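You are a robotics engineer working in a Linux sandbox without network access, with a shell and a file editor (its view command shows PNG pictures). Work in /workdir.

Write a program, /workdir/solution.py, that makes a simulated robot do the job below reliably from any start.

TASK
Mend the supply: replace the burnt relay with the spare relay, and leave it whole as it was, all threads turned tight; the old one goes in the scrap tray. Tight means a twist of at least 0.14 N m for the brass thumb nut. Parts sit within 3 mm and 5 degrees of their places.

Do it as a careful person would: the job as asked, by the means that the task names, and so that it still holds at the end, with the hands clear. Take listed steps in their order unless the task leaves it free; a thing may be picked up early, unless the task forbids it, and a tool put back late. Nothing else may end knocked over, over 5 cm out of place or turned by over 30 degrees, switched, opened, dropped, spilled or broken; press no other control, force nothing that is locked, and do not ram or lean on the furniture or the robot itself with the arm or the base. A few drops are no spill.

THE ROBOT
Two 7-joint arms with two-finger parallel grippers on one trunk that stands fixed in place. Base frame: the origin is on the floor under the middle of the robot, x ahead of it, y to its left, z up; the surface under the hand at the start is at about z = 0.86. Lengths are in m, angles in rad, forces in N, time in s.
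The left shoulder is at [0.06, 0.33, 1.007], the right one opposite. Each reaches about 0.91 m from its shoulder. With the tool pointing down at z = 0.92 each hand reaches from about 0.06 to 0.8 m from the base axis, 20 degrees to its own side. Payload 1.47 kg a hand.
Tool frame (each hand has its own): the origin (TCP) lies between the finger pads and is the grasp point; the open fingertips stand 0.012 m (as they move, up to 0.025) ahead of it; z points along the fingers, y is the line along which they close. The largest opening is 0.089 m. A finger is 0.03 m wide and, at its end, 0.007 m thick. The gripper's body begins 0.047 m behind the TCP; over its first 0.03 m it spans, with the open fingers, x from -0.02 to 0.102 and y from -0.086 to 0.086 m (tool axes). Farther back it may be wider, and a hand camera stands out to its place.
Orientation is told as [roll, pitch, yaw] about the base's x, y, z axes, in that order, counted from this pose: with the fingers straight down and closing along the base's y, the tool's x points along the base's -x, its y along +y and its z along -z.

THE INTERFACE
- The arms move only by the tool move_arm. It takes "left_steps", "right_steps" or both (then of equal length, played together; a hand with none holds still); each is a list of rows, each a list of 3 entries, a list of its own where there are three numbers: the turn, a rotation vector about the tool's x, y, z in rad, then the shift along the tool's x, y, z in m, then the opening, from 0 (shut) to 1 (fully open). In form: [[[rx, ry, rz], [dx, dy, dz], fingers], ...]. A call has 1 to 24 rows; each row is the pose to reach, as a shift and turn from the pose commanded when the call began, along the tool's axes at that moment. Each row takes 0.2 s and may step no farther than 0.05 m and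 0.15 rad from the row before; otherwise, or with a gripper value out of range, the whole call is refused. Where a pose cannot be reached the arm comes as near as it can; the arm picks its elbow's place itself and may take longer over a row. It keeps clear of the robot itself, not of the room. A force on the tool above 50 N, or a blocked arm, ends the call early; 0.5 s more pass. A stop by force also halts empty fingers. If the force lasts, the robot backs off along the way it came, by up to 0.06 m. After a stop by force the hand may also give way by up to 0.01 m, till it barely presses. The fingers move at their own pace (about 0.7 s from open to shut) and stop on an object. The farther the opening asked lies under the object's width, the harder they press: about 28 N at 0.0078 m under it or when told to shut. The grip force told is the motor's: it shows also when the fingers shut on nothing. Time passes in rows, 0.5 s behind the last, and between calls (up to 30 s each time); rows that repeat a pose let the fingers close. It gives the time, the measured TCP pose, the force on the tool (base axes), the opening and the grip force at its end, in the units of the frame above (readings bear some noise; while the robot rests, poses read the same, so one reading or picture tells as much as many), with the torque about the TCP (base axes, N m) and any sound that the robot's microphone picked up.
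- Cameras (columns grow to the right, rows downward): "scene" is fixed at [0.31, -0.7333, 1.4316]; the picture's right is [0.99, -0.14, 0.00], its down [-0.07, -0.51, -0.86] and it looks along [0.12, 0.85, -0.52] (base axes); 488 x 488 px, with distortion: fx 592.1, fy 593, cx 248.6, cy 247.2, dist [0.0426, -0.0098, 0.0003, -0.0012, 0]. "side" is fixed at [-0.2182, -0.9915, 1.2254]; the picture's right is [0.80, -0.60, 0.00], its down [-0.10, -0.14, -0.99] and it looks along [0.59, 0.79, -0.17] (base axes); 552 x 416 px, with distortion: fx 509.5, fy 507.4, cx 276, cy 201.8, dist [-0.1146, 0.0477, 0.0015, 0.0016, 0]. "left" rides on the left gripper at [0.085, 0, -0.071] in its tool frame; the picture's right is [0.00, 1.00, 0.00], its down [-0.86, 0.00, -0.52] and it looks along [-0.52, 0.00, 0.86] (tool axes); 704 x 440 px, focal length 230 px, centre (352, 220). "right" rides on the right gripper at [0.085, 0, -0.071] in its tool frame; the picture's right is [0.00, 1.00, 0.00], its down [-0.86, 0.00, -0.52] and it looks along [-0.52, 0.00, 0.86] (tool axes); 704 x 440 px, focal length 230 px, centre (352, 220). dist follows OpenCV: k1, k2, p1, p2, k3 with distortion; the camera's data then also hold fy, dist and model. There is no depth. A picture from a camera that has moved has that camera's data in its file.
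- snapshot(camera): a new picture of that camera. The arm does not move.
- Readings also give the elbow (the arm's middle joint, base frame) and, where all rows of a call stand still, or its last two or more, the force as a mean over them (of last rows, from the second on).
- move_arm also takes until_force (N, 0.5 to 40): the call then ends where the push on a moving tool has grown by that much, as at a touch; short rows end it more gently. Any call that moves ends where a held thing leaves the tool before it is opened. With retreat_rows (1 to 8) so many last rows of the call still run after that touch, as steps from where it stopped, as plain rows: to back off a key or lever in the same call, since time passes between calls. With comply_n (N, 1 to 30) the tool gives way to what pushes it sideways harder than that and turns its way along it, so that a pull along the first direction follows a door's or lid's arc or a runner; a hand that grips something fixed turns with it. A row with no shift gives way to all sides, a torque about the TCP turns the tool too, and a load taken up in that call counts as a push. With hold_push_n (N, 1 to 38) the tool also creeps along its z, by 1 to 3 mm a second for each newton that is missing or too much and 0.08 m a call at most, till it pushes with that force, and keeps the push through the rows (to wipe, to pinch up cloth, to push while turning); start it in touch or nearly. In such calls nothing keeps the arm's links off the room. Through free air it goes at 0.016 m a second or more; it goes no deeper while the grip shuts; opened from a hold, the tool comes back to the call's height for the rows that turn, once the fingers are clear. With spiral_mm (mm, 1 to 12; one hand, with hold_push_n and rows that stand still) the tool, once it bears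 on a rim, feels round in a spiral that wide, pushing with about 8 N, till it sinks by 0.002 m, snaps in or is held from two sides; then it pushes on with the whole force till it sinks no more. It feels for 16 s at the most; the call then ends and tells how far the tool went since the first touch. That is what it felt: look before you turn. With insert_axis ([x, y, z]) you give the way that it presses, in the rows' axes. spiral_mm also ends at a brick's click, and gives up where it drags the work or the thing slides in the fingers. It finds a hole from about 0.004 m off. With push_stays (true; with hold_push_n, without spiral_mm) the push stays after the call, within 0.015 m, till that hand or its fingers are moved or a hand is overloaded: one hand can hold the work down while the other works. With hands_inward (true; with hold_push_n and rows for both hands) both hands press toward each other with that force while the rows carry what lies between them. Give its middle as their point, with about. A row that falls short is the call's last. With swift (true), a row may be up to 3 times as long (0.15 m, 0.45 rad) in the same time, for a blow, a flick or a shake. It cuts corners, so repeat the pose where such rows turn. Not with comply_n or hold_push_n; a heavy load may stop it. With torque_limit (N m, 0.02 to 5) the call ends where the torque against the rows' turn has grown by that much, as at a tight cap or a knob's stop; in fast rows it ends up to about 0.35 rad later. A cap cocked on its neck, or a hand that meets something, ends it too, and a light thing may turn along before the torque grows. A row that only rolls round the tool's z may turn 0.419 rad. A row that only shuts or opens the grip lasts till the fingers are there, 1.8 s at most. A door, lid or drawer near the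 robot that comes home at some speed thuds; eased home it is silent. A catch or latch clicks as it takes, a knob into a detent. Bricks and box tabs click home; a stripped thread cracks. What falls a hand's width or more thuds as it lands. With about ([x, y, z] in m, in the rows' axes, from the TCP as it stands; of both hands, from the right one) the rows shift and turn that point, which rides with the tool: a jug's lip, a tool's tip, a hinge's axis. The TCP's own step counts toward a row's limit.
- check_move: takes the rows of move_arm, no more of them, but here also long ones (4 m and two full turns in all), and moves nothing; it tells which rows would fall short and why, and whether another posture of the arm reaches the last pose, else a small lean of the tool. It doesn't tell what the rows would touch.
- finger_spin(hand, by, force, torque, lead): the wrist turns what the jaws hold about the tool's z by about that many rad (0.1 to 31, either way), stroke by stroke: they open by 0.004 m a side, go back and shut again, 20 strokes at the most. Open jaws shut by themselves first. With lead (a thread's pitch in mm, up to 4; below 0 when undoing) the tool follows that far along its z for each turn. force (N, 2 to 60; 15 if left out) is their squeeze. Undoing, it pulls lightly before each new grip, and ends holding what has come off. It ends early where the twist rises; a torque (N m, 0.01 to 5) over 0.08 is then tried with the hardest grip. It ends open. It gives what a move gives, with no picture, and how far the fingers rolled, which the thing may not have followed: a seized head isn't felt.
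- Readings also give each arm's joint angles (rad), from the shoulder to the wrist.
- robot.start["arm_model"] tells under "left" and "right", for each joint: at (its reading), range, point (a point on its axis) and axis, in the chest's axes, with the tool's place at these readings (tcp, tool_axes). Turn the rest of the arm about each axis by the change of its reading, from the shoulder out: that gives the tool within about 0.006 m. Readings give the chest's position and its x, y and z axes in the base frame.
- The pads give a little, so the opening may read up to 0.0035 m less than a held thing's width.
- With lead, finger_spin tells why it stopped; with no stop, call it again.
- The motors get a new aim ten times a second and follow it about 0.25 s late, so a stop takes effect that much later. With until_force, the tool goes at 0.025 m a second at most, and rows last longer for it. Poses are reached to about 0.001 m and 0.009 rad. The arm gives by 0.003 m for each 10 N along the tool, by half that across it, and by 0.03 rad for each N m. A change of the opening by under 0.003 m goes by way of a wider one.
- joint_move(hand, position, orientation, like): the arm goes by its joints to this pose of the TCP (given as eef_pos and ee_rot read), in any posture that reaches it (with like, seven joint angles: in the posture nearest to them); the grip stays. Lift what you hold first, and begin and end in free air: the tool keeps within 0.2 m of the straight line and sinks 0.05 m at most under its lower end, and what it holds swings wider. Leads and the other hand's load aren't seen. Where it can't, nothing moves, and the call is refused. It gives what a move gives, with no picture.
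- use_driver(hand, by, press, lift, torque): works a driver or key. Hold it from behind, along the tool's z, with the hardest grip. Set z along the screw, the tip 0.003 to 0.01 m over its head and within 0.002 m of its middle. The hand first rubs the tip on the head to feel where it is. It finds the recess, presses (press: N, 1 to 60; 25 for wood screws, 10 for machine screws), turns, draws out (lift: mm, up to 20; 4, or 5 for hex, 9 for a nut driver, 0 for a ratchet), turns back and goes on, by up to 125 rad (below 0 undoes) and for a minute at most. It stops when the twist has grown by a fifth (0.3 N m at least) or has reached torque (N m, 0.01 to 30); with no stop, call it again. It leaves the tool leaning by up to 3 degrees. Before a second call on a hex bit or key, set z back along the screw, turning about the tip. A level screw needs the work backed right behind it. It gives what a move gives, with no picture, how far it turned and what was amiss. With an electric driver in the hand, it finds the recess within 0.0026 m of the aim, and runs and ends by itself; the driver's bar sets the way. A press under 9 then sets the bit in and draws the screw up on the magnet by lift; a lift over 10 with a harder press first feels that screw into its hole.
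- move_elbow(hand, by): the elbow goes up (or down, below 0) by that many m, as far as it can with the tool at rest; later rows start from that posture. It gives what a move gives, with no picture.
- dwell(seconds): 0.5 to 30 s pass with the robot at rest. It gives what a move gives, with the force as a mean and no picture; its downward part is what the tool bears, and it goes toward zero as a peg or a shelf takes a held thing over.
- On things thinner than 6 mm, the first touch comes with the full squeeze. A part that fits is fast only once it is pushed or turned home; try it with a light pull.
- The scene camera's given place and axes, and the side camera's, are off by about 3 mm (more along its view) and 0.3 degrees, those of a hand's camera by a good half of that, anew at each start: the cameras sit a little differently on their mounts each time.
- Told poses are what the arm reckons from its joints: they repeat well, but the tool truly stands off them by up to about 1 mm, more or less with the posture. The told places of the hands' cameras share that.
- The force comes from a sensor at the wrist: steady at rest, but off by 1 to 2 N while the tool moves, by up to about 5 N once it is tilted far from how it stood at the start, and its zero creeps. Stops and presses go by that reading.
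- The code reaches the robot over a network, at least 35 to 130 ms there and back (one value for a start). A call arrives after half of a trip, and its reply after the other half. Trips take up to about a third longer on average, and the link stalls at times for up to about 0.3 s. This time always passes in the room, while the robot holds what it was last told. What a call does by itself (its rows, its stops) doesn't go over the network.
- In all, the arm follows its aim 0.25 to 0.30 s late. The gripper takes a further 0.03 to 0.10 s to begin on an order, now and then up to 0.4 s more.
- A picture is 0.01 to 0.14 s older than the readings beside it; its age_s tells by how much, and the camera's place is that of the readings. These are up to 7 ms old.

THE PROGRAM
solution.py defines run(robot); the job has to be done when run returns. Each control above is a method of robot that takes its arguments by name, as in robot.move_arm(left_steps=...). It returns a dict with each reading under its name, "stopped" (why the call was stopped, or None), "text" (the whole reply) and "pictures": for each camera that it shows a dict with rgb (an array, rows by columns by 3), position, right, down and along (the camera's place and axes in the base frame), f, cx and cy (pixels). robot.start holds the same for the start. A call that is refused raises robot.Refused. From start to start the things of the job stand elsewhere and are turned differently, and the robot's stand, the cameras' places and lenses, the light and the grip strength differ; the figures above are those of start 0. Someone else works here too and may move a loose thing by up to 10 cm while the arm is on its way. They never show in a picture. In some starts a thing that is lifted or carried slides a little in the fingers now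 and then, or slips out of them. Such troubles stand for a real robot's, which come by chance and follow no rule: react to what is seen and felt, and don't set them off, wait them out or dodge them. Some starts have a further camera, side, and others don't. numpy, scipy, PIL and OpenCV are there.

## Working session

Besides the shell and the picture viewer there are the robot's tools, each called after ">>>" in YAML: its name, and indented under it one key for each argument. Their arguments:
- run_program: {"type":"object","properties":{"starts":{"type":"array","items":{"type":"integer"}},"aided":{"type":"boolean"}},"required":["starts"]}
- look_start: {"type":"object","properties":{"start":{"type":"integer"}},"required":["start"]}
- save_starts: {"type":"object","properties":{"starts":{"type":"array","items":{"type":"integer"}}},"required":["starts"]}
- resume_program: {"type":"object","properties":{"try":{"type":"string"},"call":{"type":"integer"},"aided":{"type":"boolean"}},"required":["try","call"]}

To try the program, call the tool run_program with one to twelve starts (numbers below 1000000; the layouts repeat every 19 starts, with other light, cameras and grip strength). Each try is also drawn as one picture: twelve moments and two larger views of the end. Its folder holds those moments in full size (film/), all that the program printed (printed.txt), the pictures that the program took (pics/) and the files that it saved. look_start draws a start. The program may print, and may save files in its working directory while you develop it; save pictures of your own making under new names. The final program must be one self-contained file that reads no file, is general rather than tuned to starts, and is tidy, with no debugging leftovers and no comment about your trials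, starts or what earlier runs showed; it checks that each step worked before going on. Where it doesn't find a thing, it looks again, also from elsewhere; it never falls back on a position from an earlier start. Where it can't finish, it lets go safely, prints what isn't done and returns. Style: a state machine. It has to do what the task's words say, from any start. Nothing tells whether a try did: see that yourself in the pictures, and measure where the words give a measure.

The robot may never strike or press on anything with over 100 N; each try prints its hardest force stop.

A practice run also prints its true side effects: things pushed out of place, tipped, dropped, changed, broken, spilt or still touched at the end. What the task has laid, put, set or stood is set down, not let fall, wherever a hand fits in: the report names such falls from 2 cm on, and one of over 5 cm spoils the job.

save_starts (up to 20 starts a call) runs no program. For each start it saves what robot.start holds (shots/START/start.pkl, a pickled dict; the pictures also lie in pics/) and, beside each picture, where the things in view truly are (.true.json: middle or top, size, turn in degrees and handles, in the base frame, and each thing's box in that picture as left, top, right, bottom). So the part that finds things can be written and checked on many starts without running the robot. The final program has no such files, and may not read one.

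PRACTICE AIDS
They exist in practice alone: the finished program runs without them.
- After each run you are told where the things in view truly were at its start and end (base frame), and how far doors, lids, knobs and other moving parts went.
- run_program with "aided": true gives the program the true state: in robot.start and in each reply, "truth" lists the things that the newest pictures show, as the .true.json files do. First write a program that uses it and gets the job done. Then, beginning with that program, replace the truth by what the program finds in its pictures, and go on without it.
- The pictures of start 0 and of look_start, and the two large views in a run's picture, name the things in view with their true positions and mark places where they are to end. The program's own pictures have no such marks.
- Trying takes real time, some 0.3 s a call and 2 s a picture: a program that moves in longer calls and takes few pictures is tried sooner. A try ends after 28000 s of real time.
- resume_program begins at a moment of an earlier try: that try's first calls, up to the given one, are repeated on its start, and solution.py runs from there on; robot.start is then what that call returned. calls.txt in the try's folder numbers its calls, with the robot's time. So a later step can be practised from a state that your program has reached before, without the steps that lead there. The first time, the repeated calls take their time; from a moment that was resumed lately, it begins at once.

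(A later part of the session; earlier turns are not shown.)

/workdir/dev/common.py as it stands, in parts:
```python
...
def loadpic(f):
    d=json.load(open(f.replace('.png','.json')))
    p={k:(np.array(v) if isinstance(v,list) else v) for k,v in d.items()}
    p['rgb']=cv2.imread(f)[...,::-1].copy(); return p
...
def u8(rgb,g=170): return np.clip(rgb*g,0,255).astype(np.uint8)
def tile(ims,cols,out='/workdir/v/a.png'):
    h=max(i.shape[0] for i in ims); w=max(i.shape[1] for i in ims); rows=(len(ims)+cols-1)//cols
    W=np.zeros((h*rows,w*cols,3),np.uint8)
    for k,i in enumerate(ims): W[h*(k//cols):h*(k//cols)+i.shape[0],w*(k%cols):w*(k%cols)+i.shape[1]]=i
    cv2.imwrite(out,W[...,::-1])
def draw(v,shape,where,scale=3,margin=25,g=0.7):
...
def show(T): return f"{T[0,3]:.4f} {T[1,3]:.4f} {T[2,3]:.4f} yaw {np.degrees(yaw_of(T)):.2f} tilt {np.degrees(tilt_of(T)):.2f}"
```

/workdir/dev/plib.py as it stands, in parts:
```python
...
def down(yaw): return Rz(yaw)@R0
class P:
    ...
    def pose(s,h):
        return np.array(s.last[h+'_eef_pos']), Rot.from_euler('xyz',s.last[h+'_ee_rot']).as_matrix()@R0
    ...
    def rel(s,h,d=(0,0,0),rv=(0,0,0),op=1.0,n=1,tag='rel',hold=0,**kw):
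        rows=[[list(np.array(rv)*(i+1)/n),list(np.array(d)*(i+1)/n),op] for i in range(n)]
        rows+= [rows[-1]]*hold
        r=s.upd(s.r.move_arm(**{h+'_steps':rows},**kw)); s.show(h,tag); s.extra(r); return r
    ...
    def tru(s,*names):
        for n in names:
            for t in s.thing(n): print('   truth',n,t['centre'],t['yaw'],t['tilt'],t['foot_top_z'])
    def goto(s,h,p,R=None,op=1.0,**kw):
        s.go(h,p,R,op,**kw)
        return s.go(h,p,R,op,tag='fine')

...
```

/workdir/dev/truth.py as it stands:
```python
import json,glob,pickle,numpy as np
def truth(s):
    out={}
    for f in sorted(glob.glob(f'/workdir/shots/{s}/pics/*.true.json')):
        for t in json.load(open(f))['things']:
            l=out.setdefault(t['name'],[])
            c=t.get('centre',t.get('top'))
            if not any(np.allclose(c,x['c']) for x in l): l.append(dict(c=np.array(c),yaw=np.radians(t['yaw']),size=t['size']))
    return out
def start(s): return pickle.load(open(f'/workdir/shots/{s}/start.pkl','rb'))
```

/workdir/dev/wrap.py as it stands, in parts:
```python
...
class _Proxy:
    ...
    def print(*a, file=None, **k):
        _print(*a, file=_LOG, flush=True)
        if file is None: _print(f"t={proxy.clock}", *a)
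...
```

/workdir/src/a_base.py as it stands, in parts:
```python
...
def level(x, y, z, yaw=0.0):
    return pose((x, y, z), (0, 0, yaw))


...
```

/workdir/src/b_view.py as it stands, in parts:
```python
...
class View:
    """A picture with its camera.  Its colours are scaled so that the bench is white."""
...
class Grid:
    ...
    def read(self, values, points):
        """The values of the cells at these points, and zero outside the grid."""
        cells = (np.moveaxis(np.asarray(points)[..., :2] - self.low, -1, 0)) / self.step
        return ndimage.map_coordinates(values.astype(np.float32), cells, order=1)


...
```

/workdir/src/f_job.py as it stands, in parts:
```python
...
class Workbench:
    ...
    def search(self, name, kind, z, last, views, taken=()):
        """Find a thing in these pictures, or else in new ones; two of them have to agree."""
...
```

```bash
cd /workdir && grep -v "truth bench" runs/016_start12/printed.txt | cut -c1-200 | head -60
```

```text
[touch] t=418.9 p=[0.6453, 0.0707, 0.9265] r=[-0.002, 0.004, 1.314] F=[0.9, -0.1, 0.5] M=[-0.01, 0.02, 0.01] w=0.028 gf=27.3 q7=-1.408 stop=stopped in row 6 (left hand): the force on the tool changed 
[push] t=419.9 p=[0.6453, 0.0707, 0.9265] r=[-0.002, 0.004, 1.314] F=[0.1, 0.3, 2.7] M=[-0.01, 0.06, 0.01] w=0.028 gf=27.8 q7=-1.408
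   truth spare relay [0.645, 0.07, 0.9] 75.0 0 [0.879, 0.921]
[push] t=420.9 p=[0.6453, 0.0707, 0.9265] r=[-0.002, 0.004, 1.314] F=[0.1, 0.2, 3.1] M=[0.0, 0.04, 0.0] w=0.028 gf=27.6 q7=-1.408
   truth spare relay [0.645, 0.07, 0.9] 75.0 0 [0.879, 0.921]
[push] t=422.0 p=[0.6453, 0.0707, 0.9264] r=[-0.002, 0.004, 1.314] F=[-0.3, 0.5, 4.2] M=[0.0, 0.06, 0.0] w=0.028 gf=27.6 q7=-1.408
   truth spare relay [0.645, 0.07, 0.9] 75.0 0 [0.879, 0.921]
[push] t=423.0 p=[0.6454, 0.0707, 0.9262] r=[-0.002, 0.004, 1.314] F=[-0.7, 0.6, 5.2] M=[0.02, 0.1, 0.0] w=0.028 gf=28.0 q7=-1.408
   truth spare relay [0.645, 0.07, 0.9] 75.0 0 [0.879, 0.92]
[push] t=424.1 p=[0.6453, 0.0707, 0.9261] r=[-0.005, 0.004, 1.314] F=[0.1, 0.7, 6.1] M=[0.03, 0.06, 0.0] w=0.028 gf=28.1 q7=-1.407
   truth spare relay [0.645, 0.07, 0.9] 75.0 0 [0.879, 0.92]
[push] t=425.1 p=[0.6454, 0.0707, 0.9261] r=[-0.003, 0.004, 1.314] F=[-2.1, 1.2, 8.3] M=[0.04, 0.12, 0.0] w=0.028 gf=28.0 q7=-1.408
   truth spare relay [0.645, 0.07, 0.899] 75.0 0 [0.879, 0.92]
[push] t=426.2 p=[0.6452, 0.0709, 0.926] r=[-0.007, 0.005, 1.314] F=[-0.6, 0.1, 8.0] M=[0.0, 0.06, 0.0] w=0.028 gf=27.7 q7=-1.408
   truth spare relay [0.645, 0.07, 0.899] 75.0 1 [0.878, 0.92]
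[push] t=427.2 p=[0.6449, 0.0709, 0.9261] r=[-0.007, 0.003, 1.314] F=[-0.7, 0.5, 9.4] M=[-0.03, 0.09, 0.0] w=0.028 gf=27.4 q7=-1.408
   truth spare relay [0.645, 0.07, 0.899] 75.0 1 [0.878, 0.92]
[push] t=428.2 p=[0.6449, 0.0708, 0.926] r=[-0.005, 0.002, 1.314] F=[-1.3, 0.8, 10.7] M=[-0.03, 0.11, 0.0] w=0.028 gf=27.9 q7=-1.407
   truth spare relay [0.645, 0.07, 0.899] 75.0 0 [0.878, 0.92]
[push] t=429.3 p=[0.6448, 0.0708, 0.9259] r=[-0.005, 0.002, 1.314] F=[-2.1, 1.2, 12.1] M=[-0.02, 0.12, 0.0] w=0.028 gf=27.4 q7=-1.407
   truth spare relay [0.645, 0.07, 0.899] 75.0 0 [0.878, 0.92]
[push] t=430.3 p=[0.6446, 0.0709, 0.9257] r=[-0.009, 0.002, 1.314] F=[-0.7, 0.8, 12.3] M=[0.0, 0.05, 0.0] w=0.028 gf=28.4 q7=-1.405
   truth spare relay [0.645, 0.07, 0.899] 75.0 1 [0.878, 0.92]
[push] t=431.4 p=[0.6444, 0.0709, 0.9252] r=[-0.01, 0.002, 1.314] F=[-0.3, 0.6, 12.2] M=[0.02, 0.05, 0.0] w=0.028 gf=27.7 q7=-1.405
   truth spare relay [0.644, 0.07, 0.899] 75.0 1 [0.878, 0.92]
[push] t=432.4 p=[0.6443, 0.071, 0.925] r=[-0.01, 0.002, 1.314] F=[-0.8, 0.9, 13.7] M=[0.02, 0.07, -0.01] w=0.028 gf=27.6 q7=-1.405
   truth spare relay [0.644, 0.07, 0.898] 75.0 1 [0.877, 0.919]
[push] t=433.5 p=[0.6441, 0.0711, 0.9247] r=[-0.012, 0.004, 1.314] F=[-0.6, 0.2, 14.8] M=[-0.06, 0.07, 0.0] w=0.028 gf=28.4 q7=-1.407
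   truth spare relay [0.644, 0.07, 0.898] 75.0 1 [0.877, 0.919]
[push] t=434.5 p=[0.644, 0.0711, 0.9246] r=[-0.014, 0.004, 1.314] F=[-1.1, 0.5, 16.2] M=[-0.05, 0.1, 0.0] w=0.028 gf=27.6 q7=-1.407
   truth spare relay [0.644, 0.07, 0.898] 75.0 1 [0.877, 0.919]
[push] t=435.6 p=[0.6439, 0.0711, 0.9245] r=[-0.014, 0.004, 1.314] F=[-1.7, 0.7, 17.7] M=[-0.04, 0.13, 0.0] w=0.028 gf=27.7 q7=-1.407
   truth spare relay [0.644, 0.07, 0.898] 75.0 1 [0.877, 0.919]
first False
[rel] t=437.1 p=[0.6422, 0.0735, 0.9302] r=[0.004, 0.0, 1.314] F=[0.2, 0.1, 0.1] M=[-0.02, 0.03, -0.01] w=0.028 gf=27.8 q7=-1.407
    > left hand out of reach, approached as far as the arm can: row 2 (row 2: joint 7 at its end (1 is at the shoulder); short by 0.001 m and 0.14 rad)
   truth spare relay [0.643, 0.072, 0.973] -47.0 0 [0.952, 0.994]
    > left hand out of reach, approached as far as the arm can: row 1 (row 1: joint 7 at its end (1 is at the shoulder); short by 0.008 m and 0.122 rad)
[fine] t=446.6 p=[0.6435, 0.0704, 1.0001] r=[0.0, 0.004, -0.819] F=[0.4, 0.2, 0.3] M=[-0.01, 0.07, 0.0] w=0.028 gf=27.9 q7=-3.065
    > left hand out of reach, approached as far as the arm can: row 1 (row 1: joint 7 at its end (1 is at the shoulder); short by 0.008 m and 0.122 rad)
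    > left hand out of reach, approached as far as the arm can: row 1 (row 1: joint 7 at its end (1 is at the shoulder); short by 0.009 m and 0.122 rad)
[fine] t=448.3 p=[0.6435, 0.0704, 1.0001] r=[0.0, 0.004, -0.819] F=[0.3, 0.0, 0.2] M=[0.0, 0.04, 0.0] w=0.028 gf=27.6 q7=-3.065
    > left hand out of reach, approached as far as the arm can: row 1 (row 1: joint 7 at its end (1 is at the shoulder); short by 0.009 m and 0.122 rad)
   truth spare relay [0.643, 0.071, 0.973] -47.0 0 [0.952, 0.994]
[touch] t=450.5 p=[0.6435, 0.07, 0.9879] r=[0.0, 0.004, -0.819] F=[0.2, 0.1, 0.2] M=[-0.01, 0.02, 0.0] w=0.028 gf=27.8 q7=-3.049
[push] t=451.6 p=[0.6435, 0.0701, 0.9867] r=[0.0, 0.004, -0.819] F=[0.4, 0.1, 0.1] M=[-0.01, 0.05, 0.0] w=0.028 gf=27.5 q7=-3.049
   truth spare relay [0.643, 0.071, 0.96] -47.0 0 [0.939, 0.981]
[push] t=452.6 p=[0.6436, 0.0702, 0.9853] r=[0.0, 0.004, -0.819] F=[0.3, 0.0, 0.1] M=[0.01, 0.05, 0.0] w=0.028 gf=28.2 q7=-3.047
   truth spare relay [0.643, 0.071, 0.959] -47.0 0 [0.938, 0.98]
[push] t=453.7 p=[0.6435, 0.0698, 0.9844] r=[0.0, 0.004, -0.819] F=[0.1, 0.1, 0.1] M=[0.0, 0.02, 0.0] w=0.028 gf=28.1 q7=-3.046
   truth spare relay [0.643, 0.071, 0.958] -47.0 0 [0.937, 0.978]
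[push] t=454.7 p=[0.6435, 0.0697, 0.9844] r=[0.0, 0.004, -0.819] F=[0.2, 0.0, 0.2] M=[0.0, 0.02, 0.0] w=0.028 gf=27.9 q7=-3.046
   truth spare relay [0.643, 0.071, 0.958] -47.0 0 [0.937, 0.978]
[push] t=455.8 p=[0.6434, 0.07, 0.9832] r=[0.0, 0.004, -0.819] F=[0.2, 0.3, 0.1] M=[-0.05, 0.04, 0.0] w=0.028 gf=27.9 q7=-3.046
   truth spare relay [0.643, 0.071, 0.956] -47.0 0 [0.936, 0.977]
[push] t=456.8 p=[0.6437, 0.0701, 0.9822] r=[0.0, 0.004, -0.819] F=[0.0, 0.0, 0.1] M=[0.0, -0.01, 0.01] w=0.028 gf=28.0 q7=-3.044
   truth spare relay [0.643, 0.071, 0.955] -47.0 0 [0.934, 0.976]
[push] t=457.8 p=[0.6435, 0.0701, 0.9807] r=[0.0, 0.004, -0.819] F=[0.4, 0.0, 0.3] M=[0.0, 0.05, 0.01] w=0.028 gf=27.9 q7=-3.042
   truth spare relay [0.643, 0.071, 0.954] -47.0 0 [0.933, 0.975]
[push] t=458.9 p=[0.6447, 0.0701, 0.9798] r=[0.0, 0.004, -0.819] F=[0.3, 0.1, 0.1] M=[-0.01, 0.05, 0.0] w=0.028 gf=28.1 q7=-3.046
```

```bash
cd /workdir && cat dev/plib.py > solution.py && cat >> solution.py <<'E'

def run(robot):
    p=P(robot); h='left'
    p0,R=p.pose(h)
    def back():
        p.rel(h,d=(0,0,-0.004),op=0,hold=1,tag='ease')
        for i in range(14):
            p.rel(h,d=(0,0,-0.0015),op=0,hold=1,tag='pull')
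            if p.pose(h)[0][2]>0.929: break
        p.goto(h,[0.6445,0.0704,0.94],down(1.312),op=0)
        p.goto(h,[0.6445,0.0704,0.931],down(1.312),op=0); p.tru('spare relay','bench supply case')
    def touch(): p.rel(h,d=(0,0,0.012),n=8,op=0,until_force=3,tag='touch')
    print('A stepwise'); touch()
    for i in range(18):
        _,R=p.pose(h); F=np.array(p.last[h+'_ft_force']); Ft=R.T@np.array([F[0],F[1],0])
        p.rel(h,d=(0.0002*Ft[0],0.0002*Ft[1],0.002),op=0,tag='push')
        if p.last[h+'_ft_force'][2]>34 or 'snap' in p.last['text']: break
    p.tru('spare relay'); back()
    print('B hold push'); touch()
    p.rel(h,n=12,op=0,hold_push_n=30,tag='hp'); p.tru('spare relay'); back()
    print('C comply'); touch()
    p.rel(h,d=(0,0,0.024),n=12,op=0,comply_n=2,tag='comply'); p.tru('spare relay'); back()
    print('D both'); touch()
    try: p.rel(h,n=12,op=0,comply_n=2,hold_push_n=28,tag='both'); p.tru('spare relay')
    except robot.Refused as e: print(e)
    back()
    print('E spiral'); touch()
    p.rel(h,n=2,op=0,spiral_mm=2,hold_push_n=30,tag='spiral'); p.tru('spare relay'); back()
E
```

```text
(no output)
```

>>> resume_program:
  try: "015_start12"
  call: 262
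  aided: true

```text
start 12: the program ran to its end; ended at 546 s after 104 calls; force stops 0; side effects: ps relay is still touched; picture: runs/017_start12/film.png
truly, at the start (base frame, m): bench supply case middle [0.645, 0.107, 0.898], turned -105.0 degrees; supply cover middle [0.653, 0.105, 0.935], turned -105.0 degrees; spare relay middle [0.628, -0.198, 0.881], turned -42.0 degrees; brass thumb nut middle [0.675, 0.188, 0.933], turned -105.0 degrees; brass thumb nut middle [0.631, 0.022, 0.933], turned -105.0 degrees; scrap top [0.549, 0.33, 0.864], turned -90.0 degrees; scrap tray middle [0.549, 0.33, 0.875], turned -90.0 degrees
truly, at the end (base frame, m): bench supply case middle [0.642, 0.107, 0.898], turned -106.0 degrees; supply cover middle [0.533, -0.11, 0.871], turned -135.0 degrees; spare relay middle [0.644, 0.07, 0.906], turned 75.0 degrees; brass thumb nut middle [0.502, 0.178, 0.866], turned 28.0 degrees; brass thumb nut middle [0.469, 0.05, 0.866], turned 48.0 degrees; burnt relay middle [0.548, 0.331, 0.885], turned 135.0 degrees; scrap top [0.549, 0.33, 0.864], turned -90.0 degrees; supply leaflet middle [0.9, 0.148, 0.993], turned -100.0 degrees; scrap tray middle [0.549, 0.33, 0.875], turned -90.0 degrees
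=[0.6432, 0.0696, 0.9202] r=[0.004, -0.002, 1.312] F=[8.5, -5.1, 0.8] M=[-0.17, -0.3, 0.01] w=0.028 gf=28.3 q7=-1.393
[pull] t=512.7 p=[0.6428, 0.0697, 0.9201] r=[0.006, -0.004, 1.312] F=[8.4, -4.1, -0.3] M=[-0.17, -0.29, 0.01] w=0.028 gf=28.3 q7=-1.391
[pull] t=513.8 p=[0.6416, 0.0705, 0.92] r=[0.012, -0.004, 1.312] F=[7.0, -4.0, -1.8] M=[-0.14, -0.22, 0.0] w=0.028 gf=28.4 q7=-1.391
[pull] t=514.8 p=[0.6417, 0.0705, 0.92] r=[0.014, -0.005, 1.313] F=[6.7, -3.4, -2.8] M=[-0.15, -0.21, 0.0] w=0.028 gf=27.9 q7=-1.391
[fine] t=516.5 p=[0.6449, 0.0688, 0.9459] r=[-0.003, 0.005, 1.312] F=[0.2, -0.1, -0.4] M=[0.02, 0.03, 0.0] w=0.028 gf=27.6 q7=-1.396
    > heard: pop
[fine] t=518.4 p=[0.6437, 0.0698, 0.9296] r=[-0.002, -0.002, 1.312] F=[0.7, -0.3, 0.1] M=[0.05, 0.11, 0.01] w=0.028 gf=27.3 q7=-1.391
   truth spare relay [0.643, 0.069, 0.904] 75.0 0 [0.883, 0.924]
   truth bench supply case [0.642, 0.107, 0.898] -106.0 0 [0.86, 0.937]
E spiral
[touch] t=520.0 p=[0.644, 0.0696, 0.9266] r=[-0.002, -0.002, 1.312] F=[0.7, 0.0, 0.9] M=[0.02, 0.07, 0.01] w=0.028 gf=28.0 q7=-1.389 stop=stopped in row 5 (left hand): the force on the tool changed by as much as was asked; the c
[spiral] t=537.2 p=[0.6472, 0.071, 0.9259] r=[0.012, 0.007, 1.285] F=[-3.8, 2.6, 8.4] M=[0.11, 0.22, 0.0] w=0.028 gf=27.6 q7=-1.421
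    > the left tool went since the first touch: [0.0029, 0.0013, -0.0007]
   truth spare relay [0.646, 0.07, 0.9] 74.0 1 [0.879, 0.921]
[ease] t=538.2 p=[0.6472, 0.0709, 0.926] r=[0.01, 0.007, 1.286] F=[0.2, 1.0, 3.2] M=[0.12, 0.02, 0.01] w=0.028 gf=27.8 q7=-1.419
[pull] t=539.3 p=[0.6473, 0.0708, 0.9261] r=[0.01, 0.003, 1.286] F=[-0.6, 1.7, 2.9] M=[0.15, 0.1, 0.01] w=0.028 gf=28.2 q7=-1.417
[pull] t=540.3 p=[0.6465, 0.0709, 0.9266] r=[0.01, 0.003, 1.286] F=[1.1, 2.2, 0.1] M=[0.13, -0.03, 0.02] w=0.028 gf=28.1 q7=-1.415
[pull] t=541.4 p=[0.6467, 0.0696, 0.9285] r=[0.01, 0.007, 1.285] F=[0.4, -0.2, -0.1] M=[0.03, 0.05, 0.01] w=0.028 gf=27.3 q7=-1.417
[pull] t=542.4 p=[0.6466, 0.0697, 0.9294] r=[0.009, 0.007, 1.286] F=[0.5, -0.4, -0.2] M=[0.07, 0.07, 0.0] w=0.028 gf=27.5 q7=-1.417
[fine] t=544.2 p=[0.6443, 0.0705, 0.9394] r=[0.002, 0.003, 1.313] F=[0.2, -0.3, 0.0] M=[0.04, 0.03, 0.0] w=0.028 gf=28.1 q7=-1.389
[fine] t=546.1 p=[0.6449, 0.0704, 0.9319] r=[0.005, -0.003, 1.312] F=[0.0, 0.0, 0.5] M=[0.01, 0.0, 0.01] w=0.028 gf=27.8 q7=-1.386
   truth spare relay [0.644, 0.069, 0.906] 75.0 0 [0.885, 0.927]
   truth bench supply case [0.642, 0.107, 0.898] -106.0 0 [0.86, 0.937]
```

```bash
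cd /workdir && cut -c1-190 runs/017_start12/printed.txt | sed 's/ w=0.028 gf=[0-9.]* q7=[-0-9.]*//'
```

```text
A stepwise
[touch] t=418.9 p=[0.6453, 0.0707, 0.9265] r=[-0.002, 0.004, 1.314] F=[0.9, -0.1, 0.5] M=[-0.01, 0.02, 0.01] stop=stopped in row 6 (left hand): the force on the too
[push] t=419.7 p=[0.6453, 0.0707, 0.9265] r=[-0.002, 0.004, 1.314] F=[0.2, 0.4, 2.5] M=[-0.01, 0.06, 0.0]
[push] t=420.5 p=[0.6454, 0.0707, 0.9262] r=[-0.002, 0.004, 1.314] F=[-0.7, 0.8, 5.1] M=[0.0, 0.1, 0.0]
[push] t=421.4 p=[0.6453, 0.0707, 0.9261] r=[-0.005, 0.004, 1.314] F=[-0.7, 1.5, 6.9] M=[-0.02, 0.07, 0.0]
[push] t=422.2 p=[0.6452, 0.0707, 0.926] r=[-0.007, 0.003, 1.314] F=[-2.0, 2.0, 9.7] M=[0.01, 0.1, 0.0]
[push] t=423.1 p=[0.6451, 0.071, 0.926] r=[-0.009, 0.005, 1.314] F=[-2.2, 1.1, 11.7] M=[0.01, 0.15, 0.0]
[push] t=423.9 p=[0.645, 0.071, 0.9258] r=[-0.01, 0.005, 1.314] F=[-3.4, 1.4, 14.5] M=[0.04, 0.17, 0.01]
[push] t=424.8 p=[0.6445, 0.0711, 0.9251] r=[-0.014, 0.006, 1.314] F=[-2.8, 1.8, 15.7] M=[0.01, 0.12, 0.0]
[push] t=425.6 p=[0.6443, 0.0712, 0.9248] r=[-0.016, 0.006, 1.314] F=[-3.1, 1.8, 17.2] M=[0.05, 0.11, 0.01]
[push] t=426.4 p=[0.6438, 0.0712, 0.9247] r=[-0.017, 0.007, 1.314] F=[-4.0, 1.4, 19.8] M=[0.03, 0.16, 0.01]
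[push] t=427.3 p=[0.6435, 0.0715, 0.9212] r=[-0.017, 0.007, 1.314] F=[1.1, -0.9, 15.9] M=[0.08, 0.25, 0.0]
    > heard: snap
   truth spare relay [0.644, 0.07, 0.894] 75.0 1 [0.873, 0.915]
[ease] t=428.3 p=[0.6436, 0.0714, 0.9212] r=[-0.014, 0.005, 1.314] F=[0.6, -0.4, 12.0] M=[-0.04, 0.1, 0.0]
[pull] t=429.4 p=[0.6435, 0.0714, 0.9212] r=[-0.016, 0.005, 1.314] F=[3.5, -1.3, 10.1] M=[-0.03, 0.06, 0.0]
[pull] t=430.4 p=[0.6436, 0.0714, 0.9212] r=[-0.014, 0.005, 1.314] F=[2.4, -1.3, 8.0] M=[-0.04, 0.01, -0.01]
[pull] t=431.4 p=[0.6436, 0.0714, 0.9212] r=[-0.013, 0.005, 1.314] F=[3.0, -1.6, 6.6] M=[-0.07, 0.0, 0.01]
[pull] t=432.5 p=[0.6436, 0.0714, 0.9212] r=[-0.013, 0.005, 1.314] F=[4.0, -2.1, 4.1] M=[-0.1, -0.07, 0.01]
[pull] t=433.5 p=[0.6436, 0.0714, 0.9212] r=[-0.013, 0.005, 1.314] F=[4.7, -2.4, 2.8] M=[-0.12, -0.1, 0.02]
[pull] t=434.6 p=[0.6436, 0.0714, 0.9212] r=[-0.013, 0.005, 1.314] F=[6.0, -2.9, 0.2] M=[-0.15, -0.14, 0.01]
[pull] t=435.6 p=[0.6436, 0.0714, 0.9212] r=[-0.013, 0.005, 1.314] F=[6.5, -3.3, -1.1] M=[-0.14, -0.18, 0.01]
[pull] t=436.7 p=[0.6427, 0.0718, 0.9209] r=[-0.007, 0.005, 1.313] F=[6.2, -3.5, -3.2] M=[-0.16, -0.23, 0.01]
[pull] t=437.7 p=[0.6427, 0.0717, 0.9209] r=[-0.005, 0.003, 1.313] F=[5.8, -2.7, -4.2] M=[-0.13, -0.19, 0.0]
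[pull] t=438.8 p=[0.6417, 0.072, 0.9213] r=[0.0, 0.001, 1.312] F=[4.7, -2.1, -5.8] M=[-0.1, -0.12, 0.01]
[pull] t=439.8 p=[0.6413, 0.0723, 0.9214] r=[0.002, 0.001, 1.312] F=[4.2, -2.5, -6.8] M=[-0.1, -0.11, -0.01]
[pull] t=440.8 p=[0.6402, 0.0728, 0.9216] r=[0.005, 0.002, 1.312] F=[3.1, -1.9, -8.7] M=[-0.1, -0.1, -0.01]
[pull] t=441.9 p=[0.64, 0.073, 0.9217] r=[0.009, 0.0, 1.313] F=[2.9, -1.4, -10.0] M=[-0.08, -0.09, -0.04]
[pull] t=442.9 p=[0.6395, 0.0733, 0.9218] r=[0.01, 0.0, 1.309] F=[2.8, -1.2, -11.0] M=[-0.08, -0.04, -0.1]
    > heard: pop
[fine] t=444.8 p=[0.6438, 0.071, 0.9415] r=[-0.006, 0.001, 1.309] F=[0.2, -0.1, 0.1] M=[0.03, 0.02, 0.0]
[fine] t=446.4 p=[0.6441, 0.0712, 0.9309] r=[-0.005, 0.004, 1.318] F=[0.5, 0.0, -0.1] M=[0.01, 0.09, 0.0]
   truth spare relay [0.644, 0.07, 0.904] 76.0 0 [0.883, 0.925]
   truth bench supply case [0.644, 0.107, 0.898] -105.0 0 [0.86, 0.937]
B hold push
[touch] t=448.1 p=[0.6445, 0.0704, 0.9264] r=[-0.005, 0.002, 1.318] F=[0.3, 0.0, 0.6] M=[0.0, 0.07, -0.01] stop=stopped in row 5 (left hand): the force on the tool ch
[hp] t=451.1 p=[0.6436, 0.0706, 0.925] r=[-0.007, 0.004, 1.316] F=[-15.2, 7.0, 29.9] M=[0.21, 0.63, -0.07]
   truth spare relay [0.643, 0.07, 0.898] 75.0 0 [0.878, 0.919]
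[ease] t=452.2 p=[0.6435, 0.0706, 0.9247] r=[-0.007, 0.004, 1.316] F=[-12.7, 5.7, 24.6] M=[0.19, 0.53, -0.07]
[pull] t=453.2 p=[0.6434, 0.0707, 0.9246] r=[-0.005, 0.003, 1.316] F=[-11.4, 5.2, 22.1] M=[0.16, 0.5, -0.06]
[pull] t=454.2 p=[0.6434, 0.0707, 0.9245] r=[-0.005, 0.003, 1.316] F=[-10.3, 4.6, 19.5] M=[0.14, 0.44, -0.06]
[pull] t=455.3 p=[0.6434, 0.0707, 0.9245] r=[-0.005, 0.003, 1.316] F=[-9.6, 4.1, 18.3] M=[0.16, 0.41, -0.07]
[pull] t=456.3 p=[0.6434, 0.0707, 0.9245] r=[-0.003, 0.003, 1.316] F=[-8.5, 3.7, 15.7] M=[0.12, 0.36, -0.05]
[pull] t=457.4 p=[0.6434, 0.0707, 0.9245] r=[-0.003, 0.003, 1.316] F=[-8.0, 3.4, 14.4] M=[0.13, 0.33, -0.05]
[pull] t=458.4 p=[0.6434, 0.0707, 0.9245] r=[-0.003, 0.003, 1.316] F=[-6.8, 2.7, 11.8] M=[0.11, 0.27, -0.06]
[pull] t=459.5 p=[0.6434, 0.0707, 0.9245] r=[-0.003, 0.003, 1.316] F=[-6.1, 2.4, 10.5] M=[0.11, 0.27, -0.05]
[pull] t=460.5 p=[0.6434, 0.0707, 0.9245] r=[-0.003, 0.003, 1.316] F=[-4.9, 1.9, 7.8] M=[0.06, 0.23, -0.05]
[pull] t=461.5 p=[0.6434, 0.0707, 0.9245] r=[-0.001, 0.003, 1.316] F=[-4.4, 1.6, 6.6] M=[0.08, 0.19, -0.05]
[pull] t=462.6 p=[0.6434, 0.0707, 0.9245] r=[-0.001, 0.003, 1.316] F=[-3.2, 1.0, 3.9] M=[0.04, 0.15, -0.04]
[pull] t=463.6 p=[0.6436, 0.0707, 0.9245] r=[0.002, 0.003, 1.314] F=[-2.5, 0.8, 3.0] M=[0.02, 0.11, -0.03]
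[pull] t=464.7 p=[0.6436, 0.0707, 0.9245] r=[0.002, 0.003, 1.314] F=[-2.3, 0.1, -0.4] M=[0.0, 0.12, -0.04]
[pull] t=465.7 p=[0.6437, 0.0707, 0.9246] r=[0.004, 0.005, 1.314] F=[-2.1, -0.3, -2.8] M=[0.0, 0.17, -0.03]
[pull] t=466.8 p=[0.6449, 0.0713, 0.9285] r=[-0.002, 0.003, 1.316] F=[0.3, 0.0, 0.0] M=[0.0, 0.05, 0.01]
[fine] t=468.6 p=[0.644, 0.0703, 0.9398] r=[0.002, -0.005, 1.308] F=[0.4, 0.1, 0.0] M=[-0.02, 0.05, 0.0]
[fine] t=470.4 p=[0.6443, 0.0702, 0.9315] r=[0.0, -0.005, 1.307] F=[0.3, 0.1, 0.2] M=[-0.02, 0.06, 0.0]
   truth spare relay [0.644, 0.07, 0.905] 75.0 0 [0.884, 0.926]
   truth bench supply case [0.644, 0.107, 0.898] -105.0 0 [0.86, 0.937]
C comply
[touch] t=472.3 p=[0.6443, 0.0701, 0.9262] r=[0.0, -0.005, 1.307] F=[1.1, -0.5, 0.4] M=[0.01, 0.04, 0.01] stop=stopped in row 6 (left hand): the force on the tool c
[comply] t=475.3 p=[0.6426, 0.0709, 0.9207] r=[-0.007, 0.002, 1.305] F=[-0.7, -0.6, 19.8] M=[0.06, 0.15, 0.02]
    > heard: snap
   truth spare relay [0.643, 0.07, 0.894] 75.0 0 [0.873, 0.915]
[ease] t=476.3 p=[0.6427, 0.0708, 0.9207] r=[-0.006, 0.001, 1.306] F=[0.8, -0.3, 15.0] M=[-0.02, 0.03, 0.01]
[pull] t=477.4 p=[0.6427, 0.0708, 0.9207] r=[-0.006, 0.001, 1.306] F=[1.3, -0.6, 13.5] M=[-0.02, -0.01, 0.02]
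[pull] t=478.4 p=[0.6427, 0.0708, 0.9207] r=[-0.006, 0.001, 1.306] F=[2.1, -0.9, 12.1] M=[-0.03, 0.0, -0.02]
[pull] t=479.5 p=[0.6426, 0.0708, 0.9207] r=[-0.006, 0.001, 1.306] F=[3.1, -1.5, 9.5] M=[-0.04, -0.08, 0.0]
[pull] t=480.5 p=[0.6426, 0.0708, 0.9207] r=[-0.006, 0.001, 1.306] F=[3.8, -1.7, 8.2] M=[-0.07, -0.1, -0.01]
[pull] t=481.6 p=[0.6426, 0.0708, 0.9207] r=[-0.006, 0.001, 1.306] F=[5.0, -2.3, 5.6] M=[-0.09, -0.16, 0.0]
[pull] t=482.6 p=[0.6426, 0.0708, 0.9207] r=[-0.006, 0.001, 1.306] F=[5.6, -2.6, 4.1] M=[-0.1, -0.19, 0.01]
[pull] t=483.6 p=[0.6426, 0.0708, 0.9207] r=[-0.006, 0.001, 1.306] F=[6.9, -3.2, 1.6] M=[-0.13, -0.24, 0.01]
[pull] t=484.7 p=[0.6426, 0.0708, 0.9207] r=[-0.006, 0.001, 1.306] F=[7.6, -3.6, 0.1] M=[-0.11, -0.26, 0.01]
[pull] t=485.7 p=[0.642, 0.0711, 0.9205] r=[0.0, 0.0, 1.305] F=[7.6, -3.8, -2.1] M=[-0.1, -0.24, 0.0]
[pull] t=486.8 p=[0.6417, 0.0713, 0.9205] r=[0.002, 0.0, 1.305] F=[6.4, -3.6, -2.9] M=[-0.08, -0.18, -0.01]
[pull] t=487.8 p=[0.6404, 0.0719, 0.9208] r=[0.007, 0.0, 1.304] F=[5.5, -2.9, -4.9] M=[-0.08, -0.11, -0.02]
[pull] t=488.9 p=[0.6404, 0.0719, 0.9208] r=[0.007, 0.0, 1.304] F=[5.8, -3.1, -6.0] M=[-0.07, -0.13, -0.04]
[pull] t=489.9 p=[0.6397, 0.0722, 0.9211] r=[0.012, 0.0, 1.304] F=[4.2, -2.2, -7.9] M=[-0.07, -0.11, -0.07]
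[pull] t=490.9 p=[0.6395, 0.0723, 0.9211] r=[0.014, -0.002, 1.304] F=[4.2, -1.7, -8.7] M=[-0.07, -0.08, -0.07]
    > heard: pop
[fine] t=492.8 p=[0.6446, 0.0713, 0.9395] r=[-0.002, 0.0, 1.313] F=[0.5, 0.2, 0.1] M=[-0.02, 0.08, 0.01]
[fine] t=494.5 p=[0.6444, 0.0703, 0.9305] r=[-0.002, 0.0, 1.313] F=[0.5, 0.0, 0.1] M=[0.01, 0.07, 0.01]
   truth spare relay [0.644, 0.069, 0.904] 75.0 0 [0.883, 0.925]
   truth bench supply case [0.644, 0.105, 0.898] -105.0 0 [0.86, 0.937]
D both
[touch] t=496.1 p=[0.6449, 0.0696, 0.9263] r=[-0.002, 0.002, 1.313] F=[1.0, -1.1, 0.3] M=[-0.04, 0.01, 0.01] stop=stopped in row 5 (left hand): the force on the too
[both] t=499.2 p=[0.6437, 0.0694, 0.9201] r=[-0.004, -0.002, 1.313] F=[-1.3, -0.2, 27.7] M=[0.08, 0.12, 0.01]
    > heard: snap
   truth spare relay [0.644, 0.068, 0.894] 75.0 0 [0.873, 0.915]
[ease] t=500.2 p=[0.6437, 0.0694, 0.9201] r=[-0.004, -0.004, 1.313] F=[1.3, -1.4, 22.4] M=[0.04, 0.0, 0.0]
[pull] t=501.3 p=[0.6437, 0.0694, 0.9201] r=[-0.004, -0.004, 1.313] F=[2.4, -2.1, 19.6] M=[0.03, -0.07, 0.01]
[pull] t=502.3 p=[0.6437, 0.0694, 0.9201] r=[-0.004, -0.004, 1.313] F=[3.3, -2.4, 18.2] M=[0.01, -0.08, 0.01]
[pull] t=503.4 p=[0.6437, 0.0694, 0.9201] r=[-0.004, -0.004, 1.313] F=[4.6, -3.0, 15.5] M=[-0.01, -0.13, 0.0]
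[pull] t=504.4 p=[0.6437, 0.0694, 0.9201] r=[-0.004, -0.004, 1.313] F=[5.2, -3.2, 14.2] M=[-0.05, -0.17, 0.0]
[pull] t=505.4 p=[0.6437, 0.0694, 0.9201] r=[-0.004, -0.004, 1.313] F=[6.4, -3.8, 11.6] M=[-0.06, -0.22, 0.01]
[pull] t=506.5 p=[0.6437, 0.0694, 0.9201] r=[-0.004, -0.004, 1.313] F=[7.1, -4.1, 10.2] M=[-0.08, -0.25, 0.02]
[pull] t=507.5 p=[0.6436, 0.0694, 0.9201] r=[-0.002, -0.004, 1.313] F=[8.2, -4.6, 7.5] M=[-0.11, -0.31, 0.01]
[pull] t=508.6 p=[0.6436, 0.0694, 0.9201] r=[-0.002, -0.004, 1.313] F=[8.8, -4.9, 6.1] M=[-0.11, -0.32, 0.01]
[pull] t=509.6 p=[0.6436, 0.0694, 0.9201] r=[-0.002, -0.004, 1.313] F=[10.0, -5.4, 3.4] M=[-0.16, -0.39, 0.0]
[pull] t=510.7 p=[0.6436, 0.0694, 0.9201] r=[-0.002, -0.002, 1.313] F=[10.7, -5.6, 2.1] M=[-0.2, -0.39, 0.0]
[pull] t=511.7 p=[0.6432, 0.0696, 0.9202] r=[0.004, -0.002, 1.312] F=[8.5, -5.1, 0.8] M=[-0.17, -0.3, 0.01]
[pull] t=512.7 p=[0.6428, 0.0697, 0.9201] r=[0.006, -0.004, 1.312] F=[8.4, -4.1, -0.3] M=[-0.17, -0.29, 0.01]
[pull] t=513.8 p=[0.6416, 0.0705, 0.92] r=[0.012, -0.004, 1.312] F=[7.0, -4.0, -1.8] M=[-0.14, -0.22, 0.0]
[pull] t=514.8 p=[0.6417, 0.0705, 0.92] r=[0.014, -0.005, 1.313] F=[6.7, -3.4, -2.8] M=[-0.15, -0.21, 0.0]
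[fine] t=516.5 p=[0.6449, 0.0688, 0.9459] r=[-0.003, 0.005, 1.312] F=[0.2, -0.1, -0.4] M=[0.02, 0.03, 0.0]
    > heard: pop
[fine] t=518.4 p=[0.6437, 0.0698, 0.9296] r=[-0.002, -0.002, 1.312] F=[0.7, -0.3, 0.1] M=[0.05, 0.11, 0.01]
   truth spare relay [0.643, 0.069, 0.904] 75.0 0 [0.883, 0.924]
   truth bench supply case [0.642, 0.107, 0.898] -106.0 0 [0.86, 0.937]
E spiral
[touch] t=520.0 p=[0.644, 0.0696, 0.9266] r=[-0.002, -0.002, 1.312] F=[0.7, 0.0, 0.9] M=[0.02, 0.07, 0.01] stop=stopped in row 5 (left hand): the force on the tool 
[spiral] t=537.2 p=[0.6472, 0.071, 0.9259] r=[0.012, 0.007, 1.285] F=[-3.8, 2.6, 8.4] M=[0.11, 0.22, 0.0]
    > the left tool went since the first touch: [0.0029, 0.0013, -0.0007]
   truth spare relay [0.646, 0.07, 0.9] 74.0 1 [0.879, 0.921]
[ease] t=538.2 p=[0.6472, 0.0709, 0.926] r=[0.01, 0.007, 1.286] F=[0.2, 1.0, 3.2] M=[0.12, 0.02, 0.01]
[pull] t=539.3 p=[0.6473, 0.0708, 0.9261] r=[0.01, 0.003, 1.286] F=[-0.6, 1.7, 2.9] M=[0.15, 0.1, 0.01]
[pull] t=540.3 p=[0.6465, 0.0709, 0.9266] r=[0.01, 0.003, 1.286] F=[1.1, 2.2, 0.1] M=[0.13, -0.03, 0.02]
[pull] t=541.4 p=[0.6467, 0.0696, 0.9285] r=[0.01, 0.007, 1.285] F=[0.4, -0.2, -0.1] M=[0.03, 0.05, 0.01]
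[pull] t=542.4 p=[0.6466, 0.0697, 0.9294] r=[0.009, 0.007, 1.286] F=[0.5, -0.4, -0.2] M=[0.07, 0.07, 0.0]
[fine] t=544.2 p=[0.6443, 0.0705, 0.9394] r=[0.002, 0.003, 1.313] F=[0.2, -0.3, 0.0] M=[0.04, 0.03, 0.0]
[fine] t=546.1 p=[0.6449, 0.0704, 0.9319] r=[0.005, -0.003, 1.312] F=[0.0, 0.0, 0.5] M=[0.01, 0.0, 0.01]
   truth spare relay [0.644, 0.069, 0.906] 75.0 0 [0.885, 0.927]
   truth bench supply case [0.642, 0.107, 0.898] -106.0 0 [0.86, 0.937]
```

```bash
cd /workdir && cat >> dev/common.py <<'E'
def runviews(run):
    out=[]; d='/workdir/runs/'+run
    for ln in open(d+'/views.jsonl'):
        m=json.loads(ln); f=f"{d}/pics/{m['call']:03d}_{m['hand']}.png"
        if not os.path.exists(f): continue
        m['file']=f
        for k in ('tool','mount','grasp','supply'): m[k]=None if m.get(k) is None else np.array(m[k])
        out.append(m)
    return out
def mview(m): return View(loadpic(m['file']),m['mount'],m['width'],m['tool'])
E
cat > /tmp/a.py <<'E'
exec(open('/workdir/dev/common.py').read())
ms=runviews('015_start0')
print([(m['pic'],m['call'],m['state']) for m in ms])
ims=[]
for m in ms:
    if m['pic'] in (6,9):
        v=mview(m); w=m['supply']@level(0,0,CASE[2])
        f=COVER_SHAPE.fit(v,COVER_SHAPE.search(v,w,0.014,0.08),NEARLY_LEVEL); print(show(f.pose),f[1:],len(COVER_SHAPE.edges.point))
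        im=u8(v.rgb); im[v.clear==0]//=2; ims.append(im); ims.append(draw(v,COVER_SHAPE,f.pose,2))
tile(ims,2)
E
python3 /tmp/a.py; ls runs/015_start0/pics | grep png | head -20
```

```text
[(3, 13, 'SURVEY'), (12, 90, 'UNDO_NUT'), (21, 114, 'UNDO_NUT')]
000_left.png
000_right.png
000_scene.png
000_side.png
009_right.png
013_right.png
017_right.png
020_right.png
023_right.png
027_right.png
090_right.png
097_right.png
104_right.png
105_scene.png
109_right.png
114_right.png
115_scene.png
119_right.png
124_right.png
125_scene.pngTraceback (most recent call last):
  File "/tmp/a.py", line 10, in <module>
    tile(ims,2)
    ~~~~^^^^^^^
  File "<string>", line 20, in tile
ValueError: max() iterable argument is empty
```

```bash
cd /workdir && python3 - <<'E'
s=open('dev/common.py').read()
s=s.replace("""        m=json.loads(ln); f=f"{d}/pics/{m['call']:03d}_{m['hand']}.png"
        if not os.path.exists(f): continue
""","""        m=json.loads(ln)
        if m['pic']>len(fs): break
        f=fs[m['pic']-1]
""").replace("""    out=[]; d='/workdir/runs/'+run
""","""    out=[]; d='/workdir/runs/'+run
    fs=sorted([f for f in glob.glob(d+'/pics/*.png') if '/000_' not in f],key=lambda f:int(os.path.basename(f).split('_')[0]))
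""")
open('dev/common.py','w').write(s)
E
python3 /tmp/a.py
```

```text
[(1, 7, 'SURVEY'), (2, 10, 'SURVEY'), (3, 13, 'SURVEY'), (4, 16, 'SURVEY'), (5, 18, 'SURVEY'), (6, 22, 'UNDO_NUT'), (7, 71, 'PARK_NUT'), (8, 77, 'PARK_NUT'), (9, 82, 'UNDO_NUT'), (11, 86, 'UNDO_NUT'), (12, 90, 'UNDO_NUT'), (14, 94, 'UNDO_NUT'), (15, 98, 'UNDO_NUT'), (17, 102, 'UNDO_NUT'), (18, 106, 'UNDO_NUT'), (20, 110, 'UNDO_NUT'), (21, 114, 'UNDO_NUT'), (23, 118, 'UNDO_NUT'), (24, 122, 'UNDO_NUT'), (26, 126, 'UNDO_NUT'), (27, 130, 'UNDO_NUT'), (29, 134, 'UNDO_NUT')]
0.4989 -0.0745 0.9242 yaw 68.30 tilt 0.11 (0.926325613596152, 85.79999999999998, 0.0001507274011963476) 192
0.4987 -0.0747 0.9243 yaw 68.33 tilt 0.16 (0.999999999973822, 38.19999999999999, 0.0003166054393205777) 192
```

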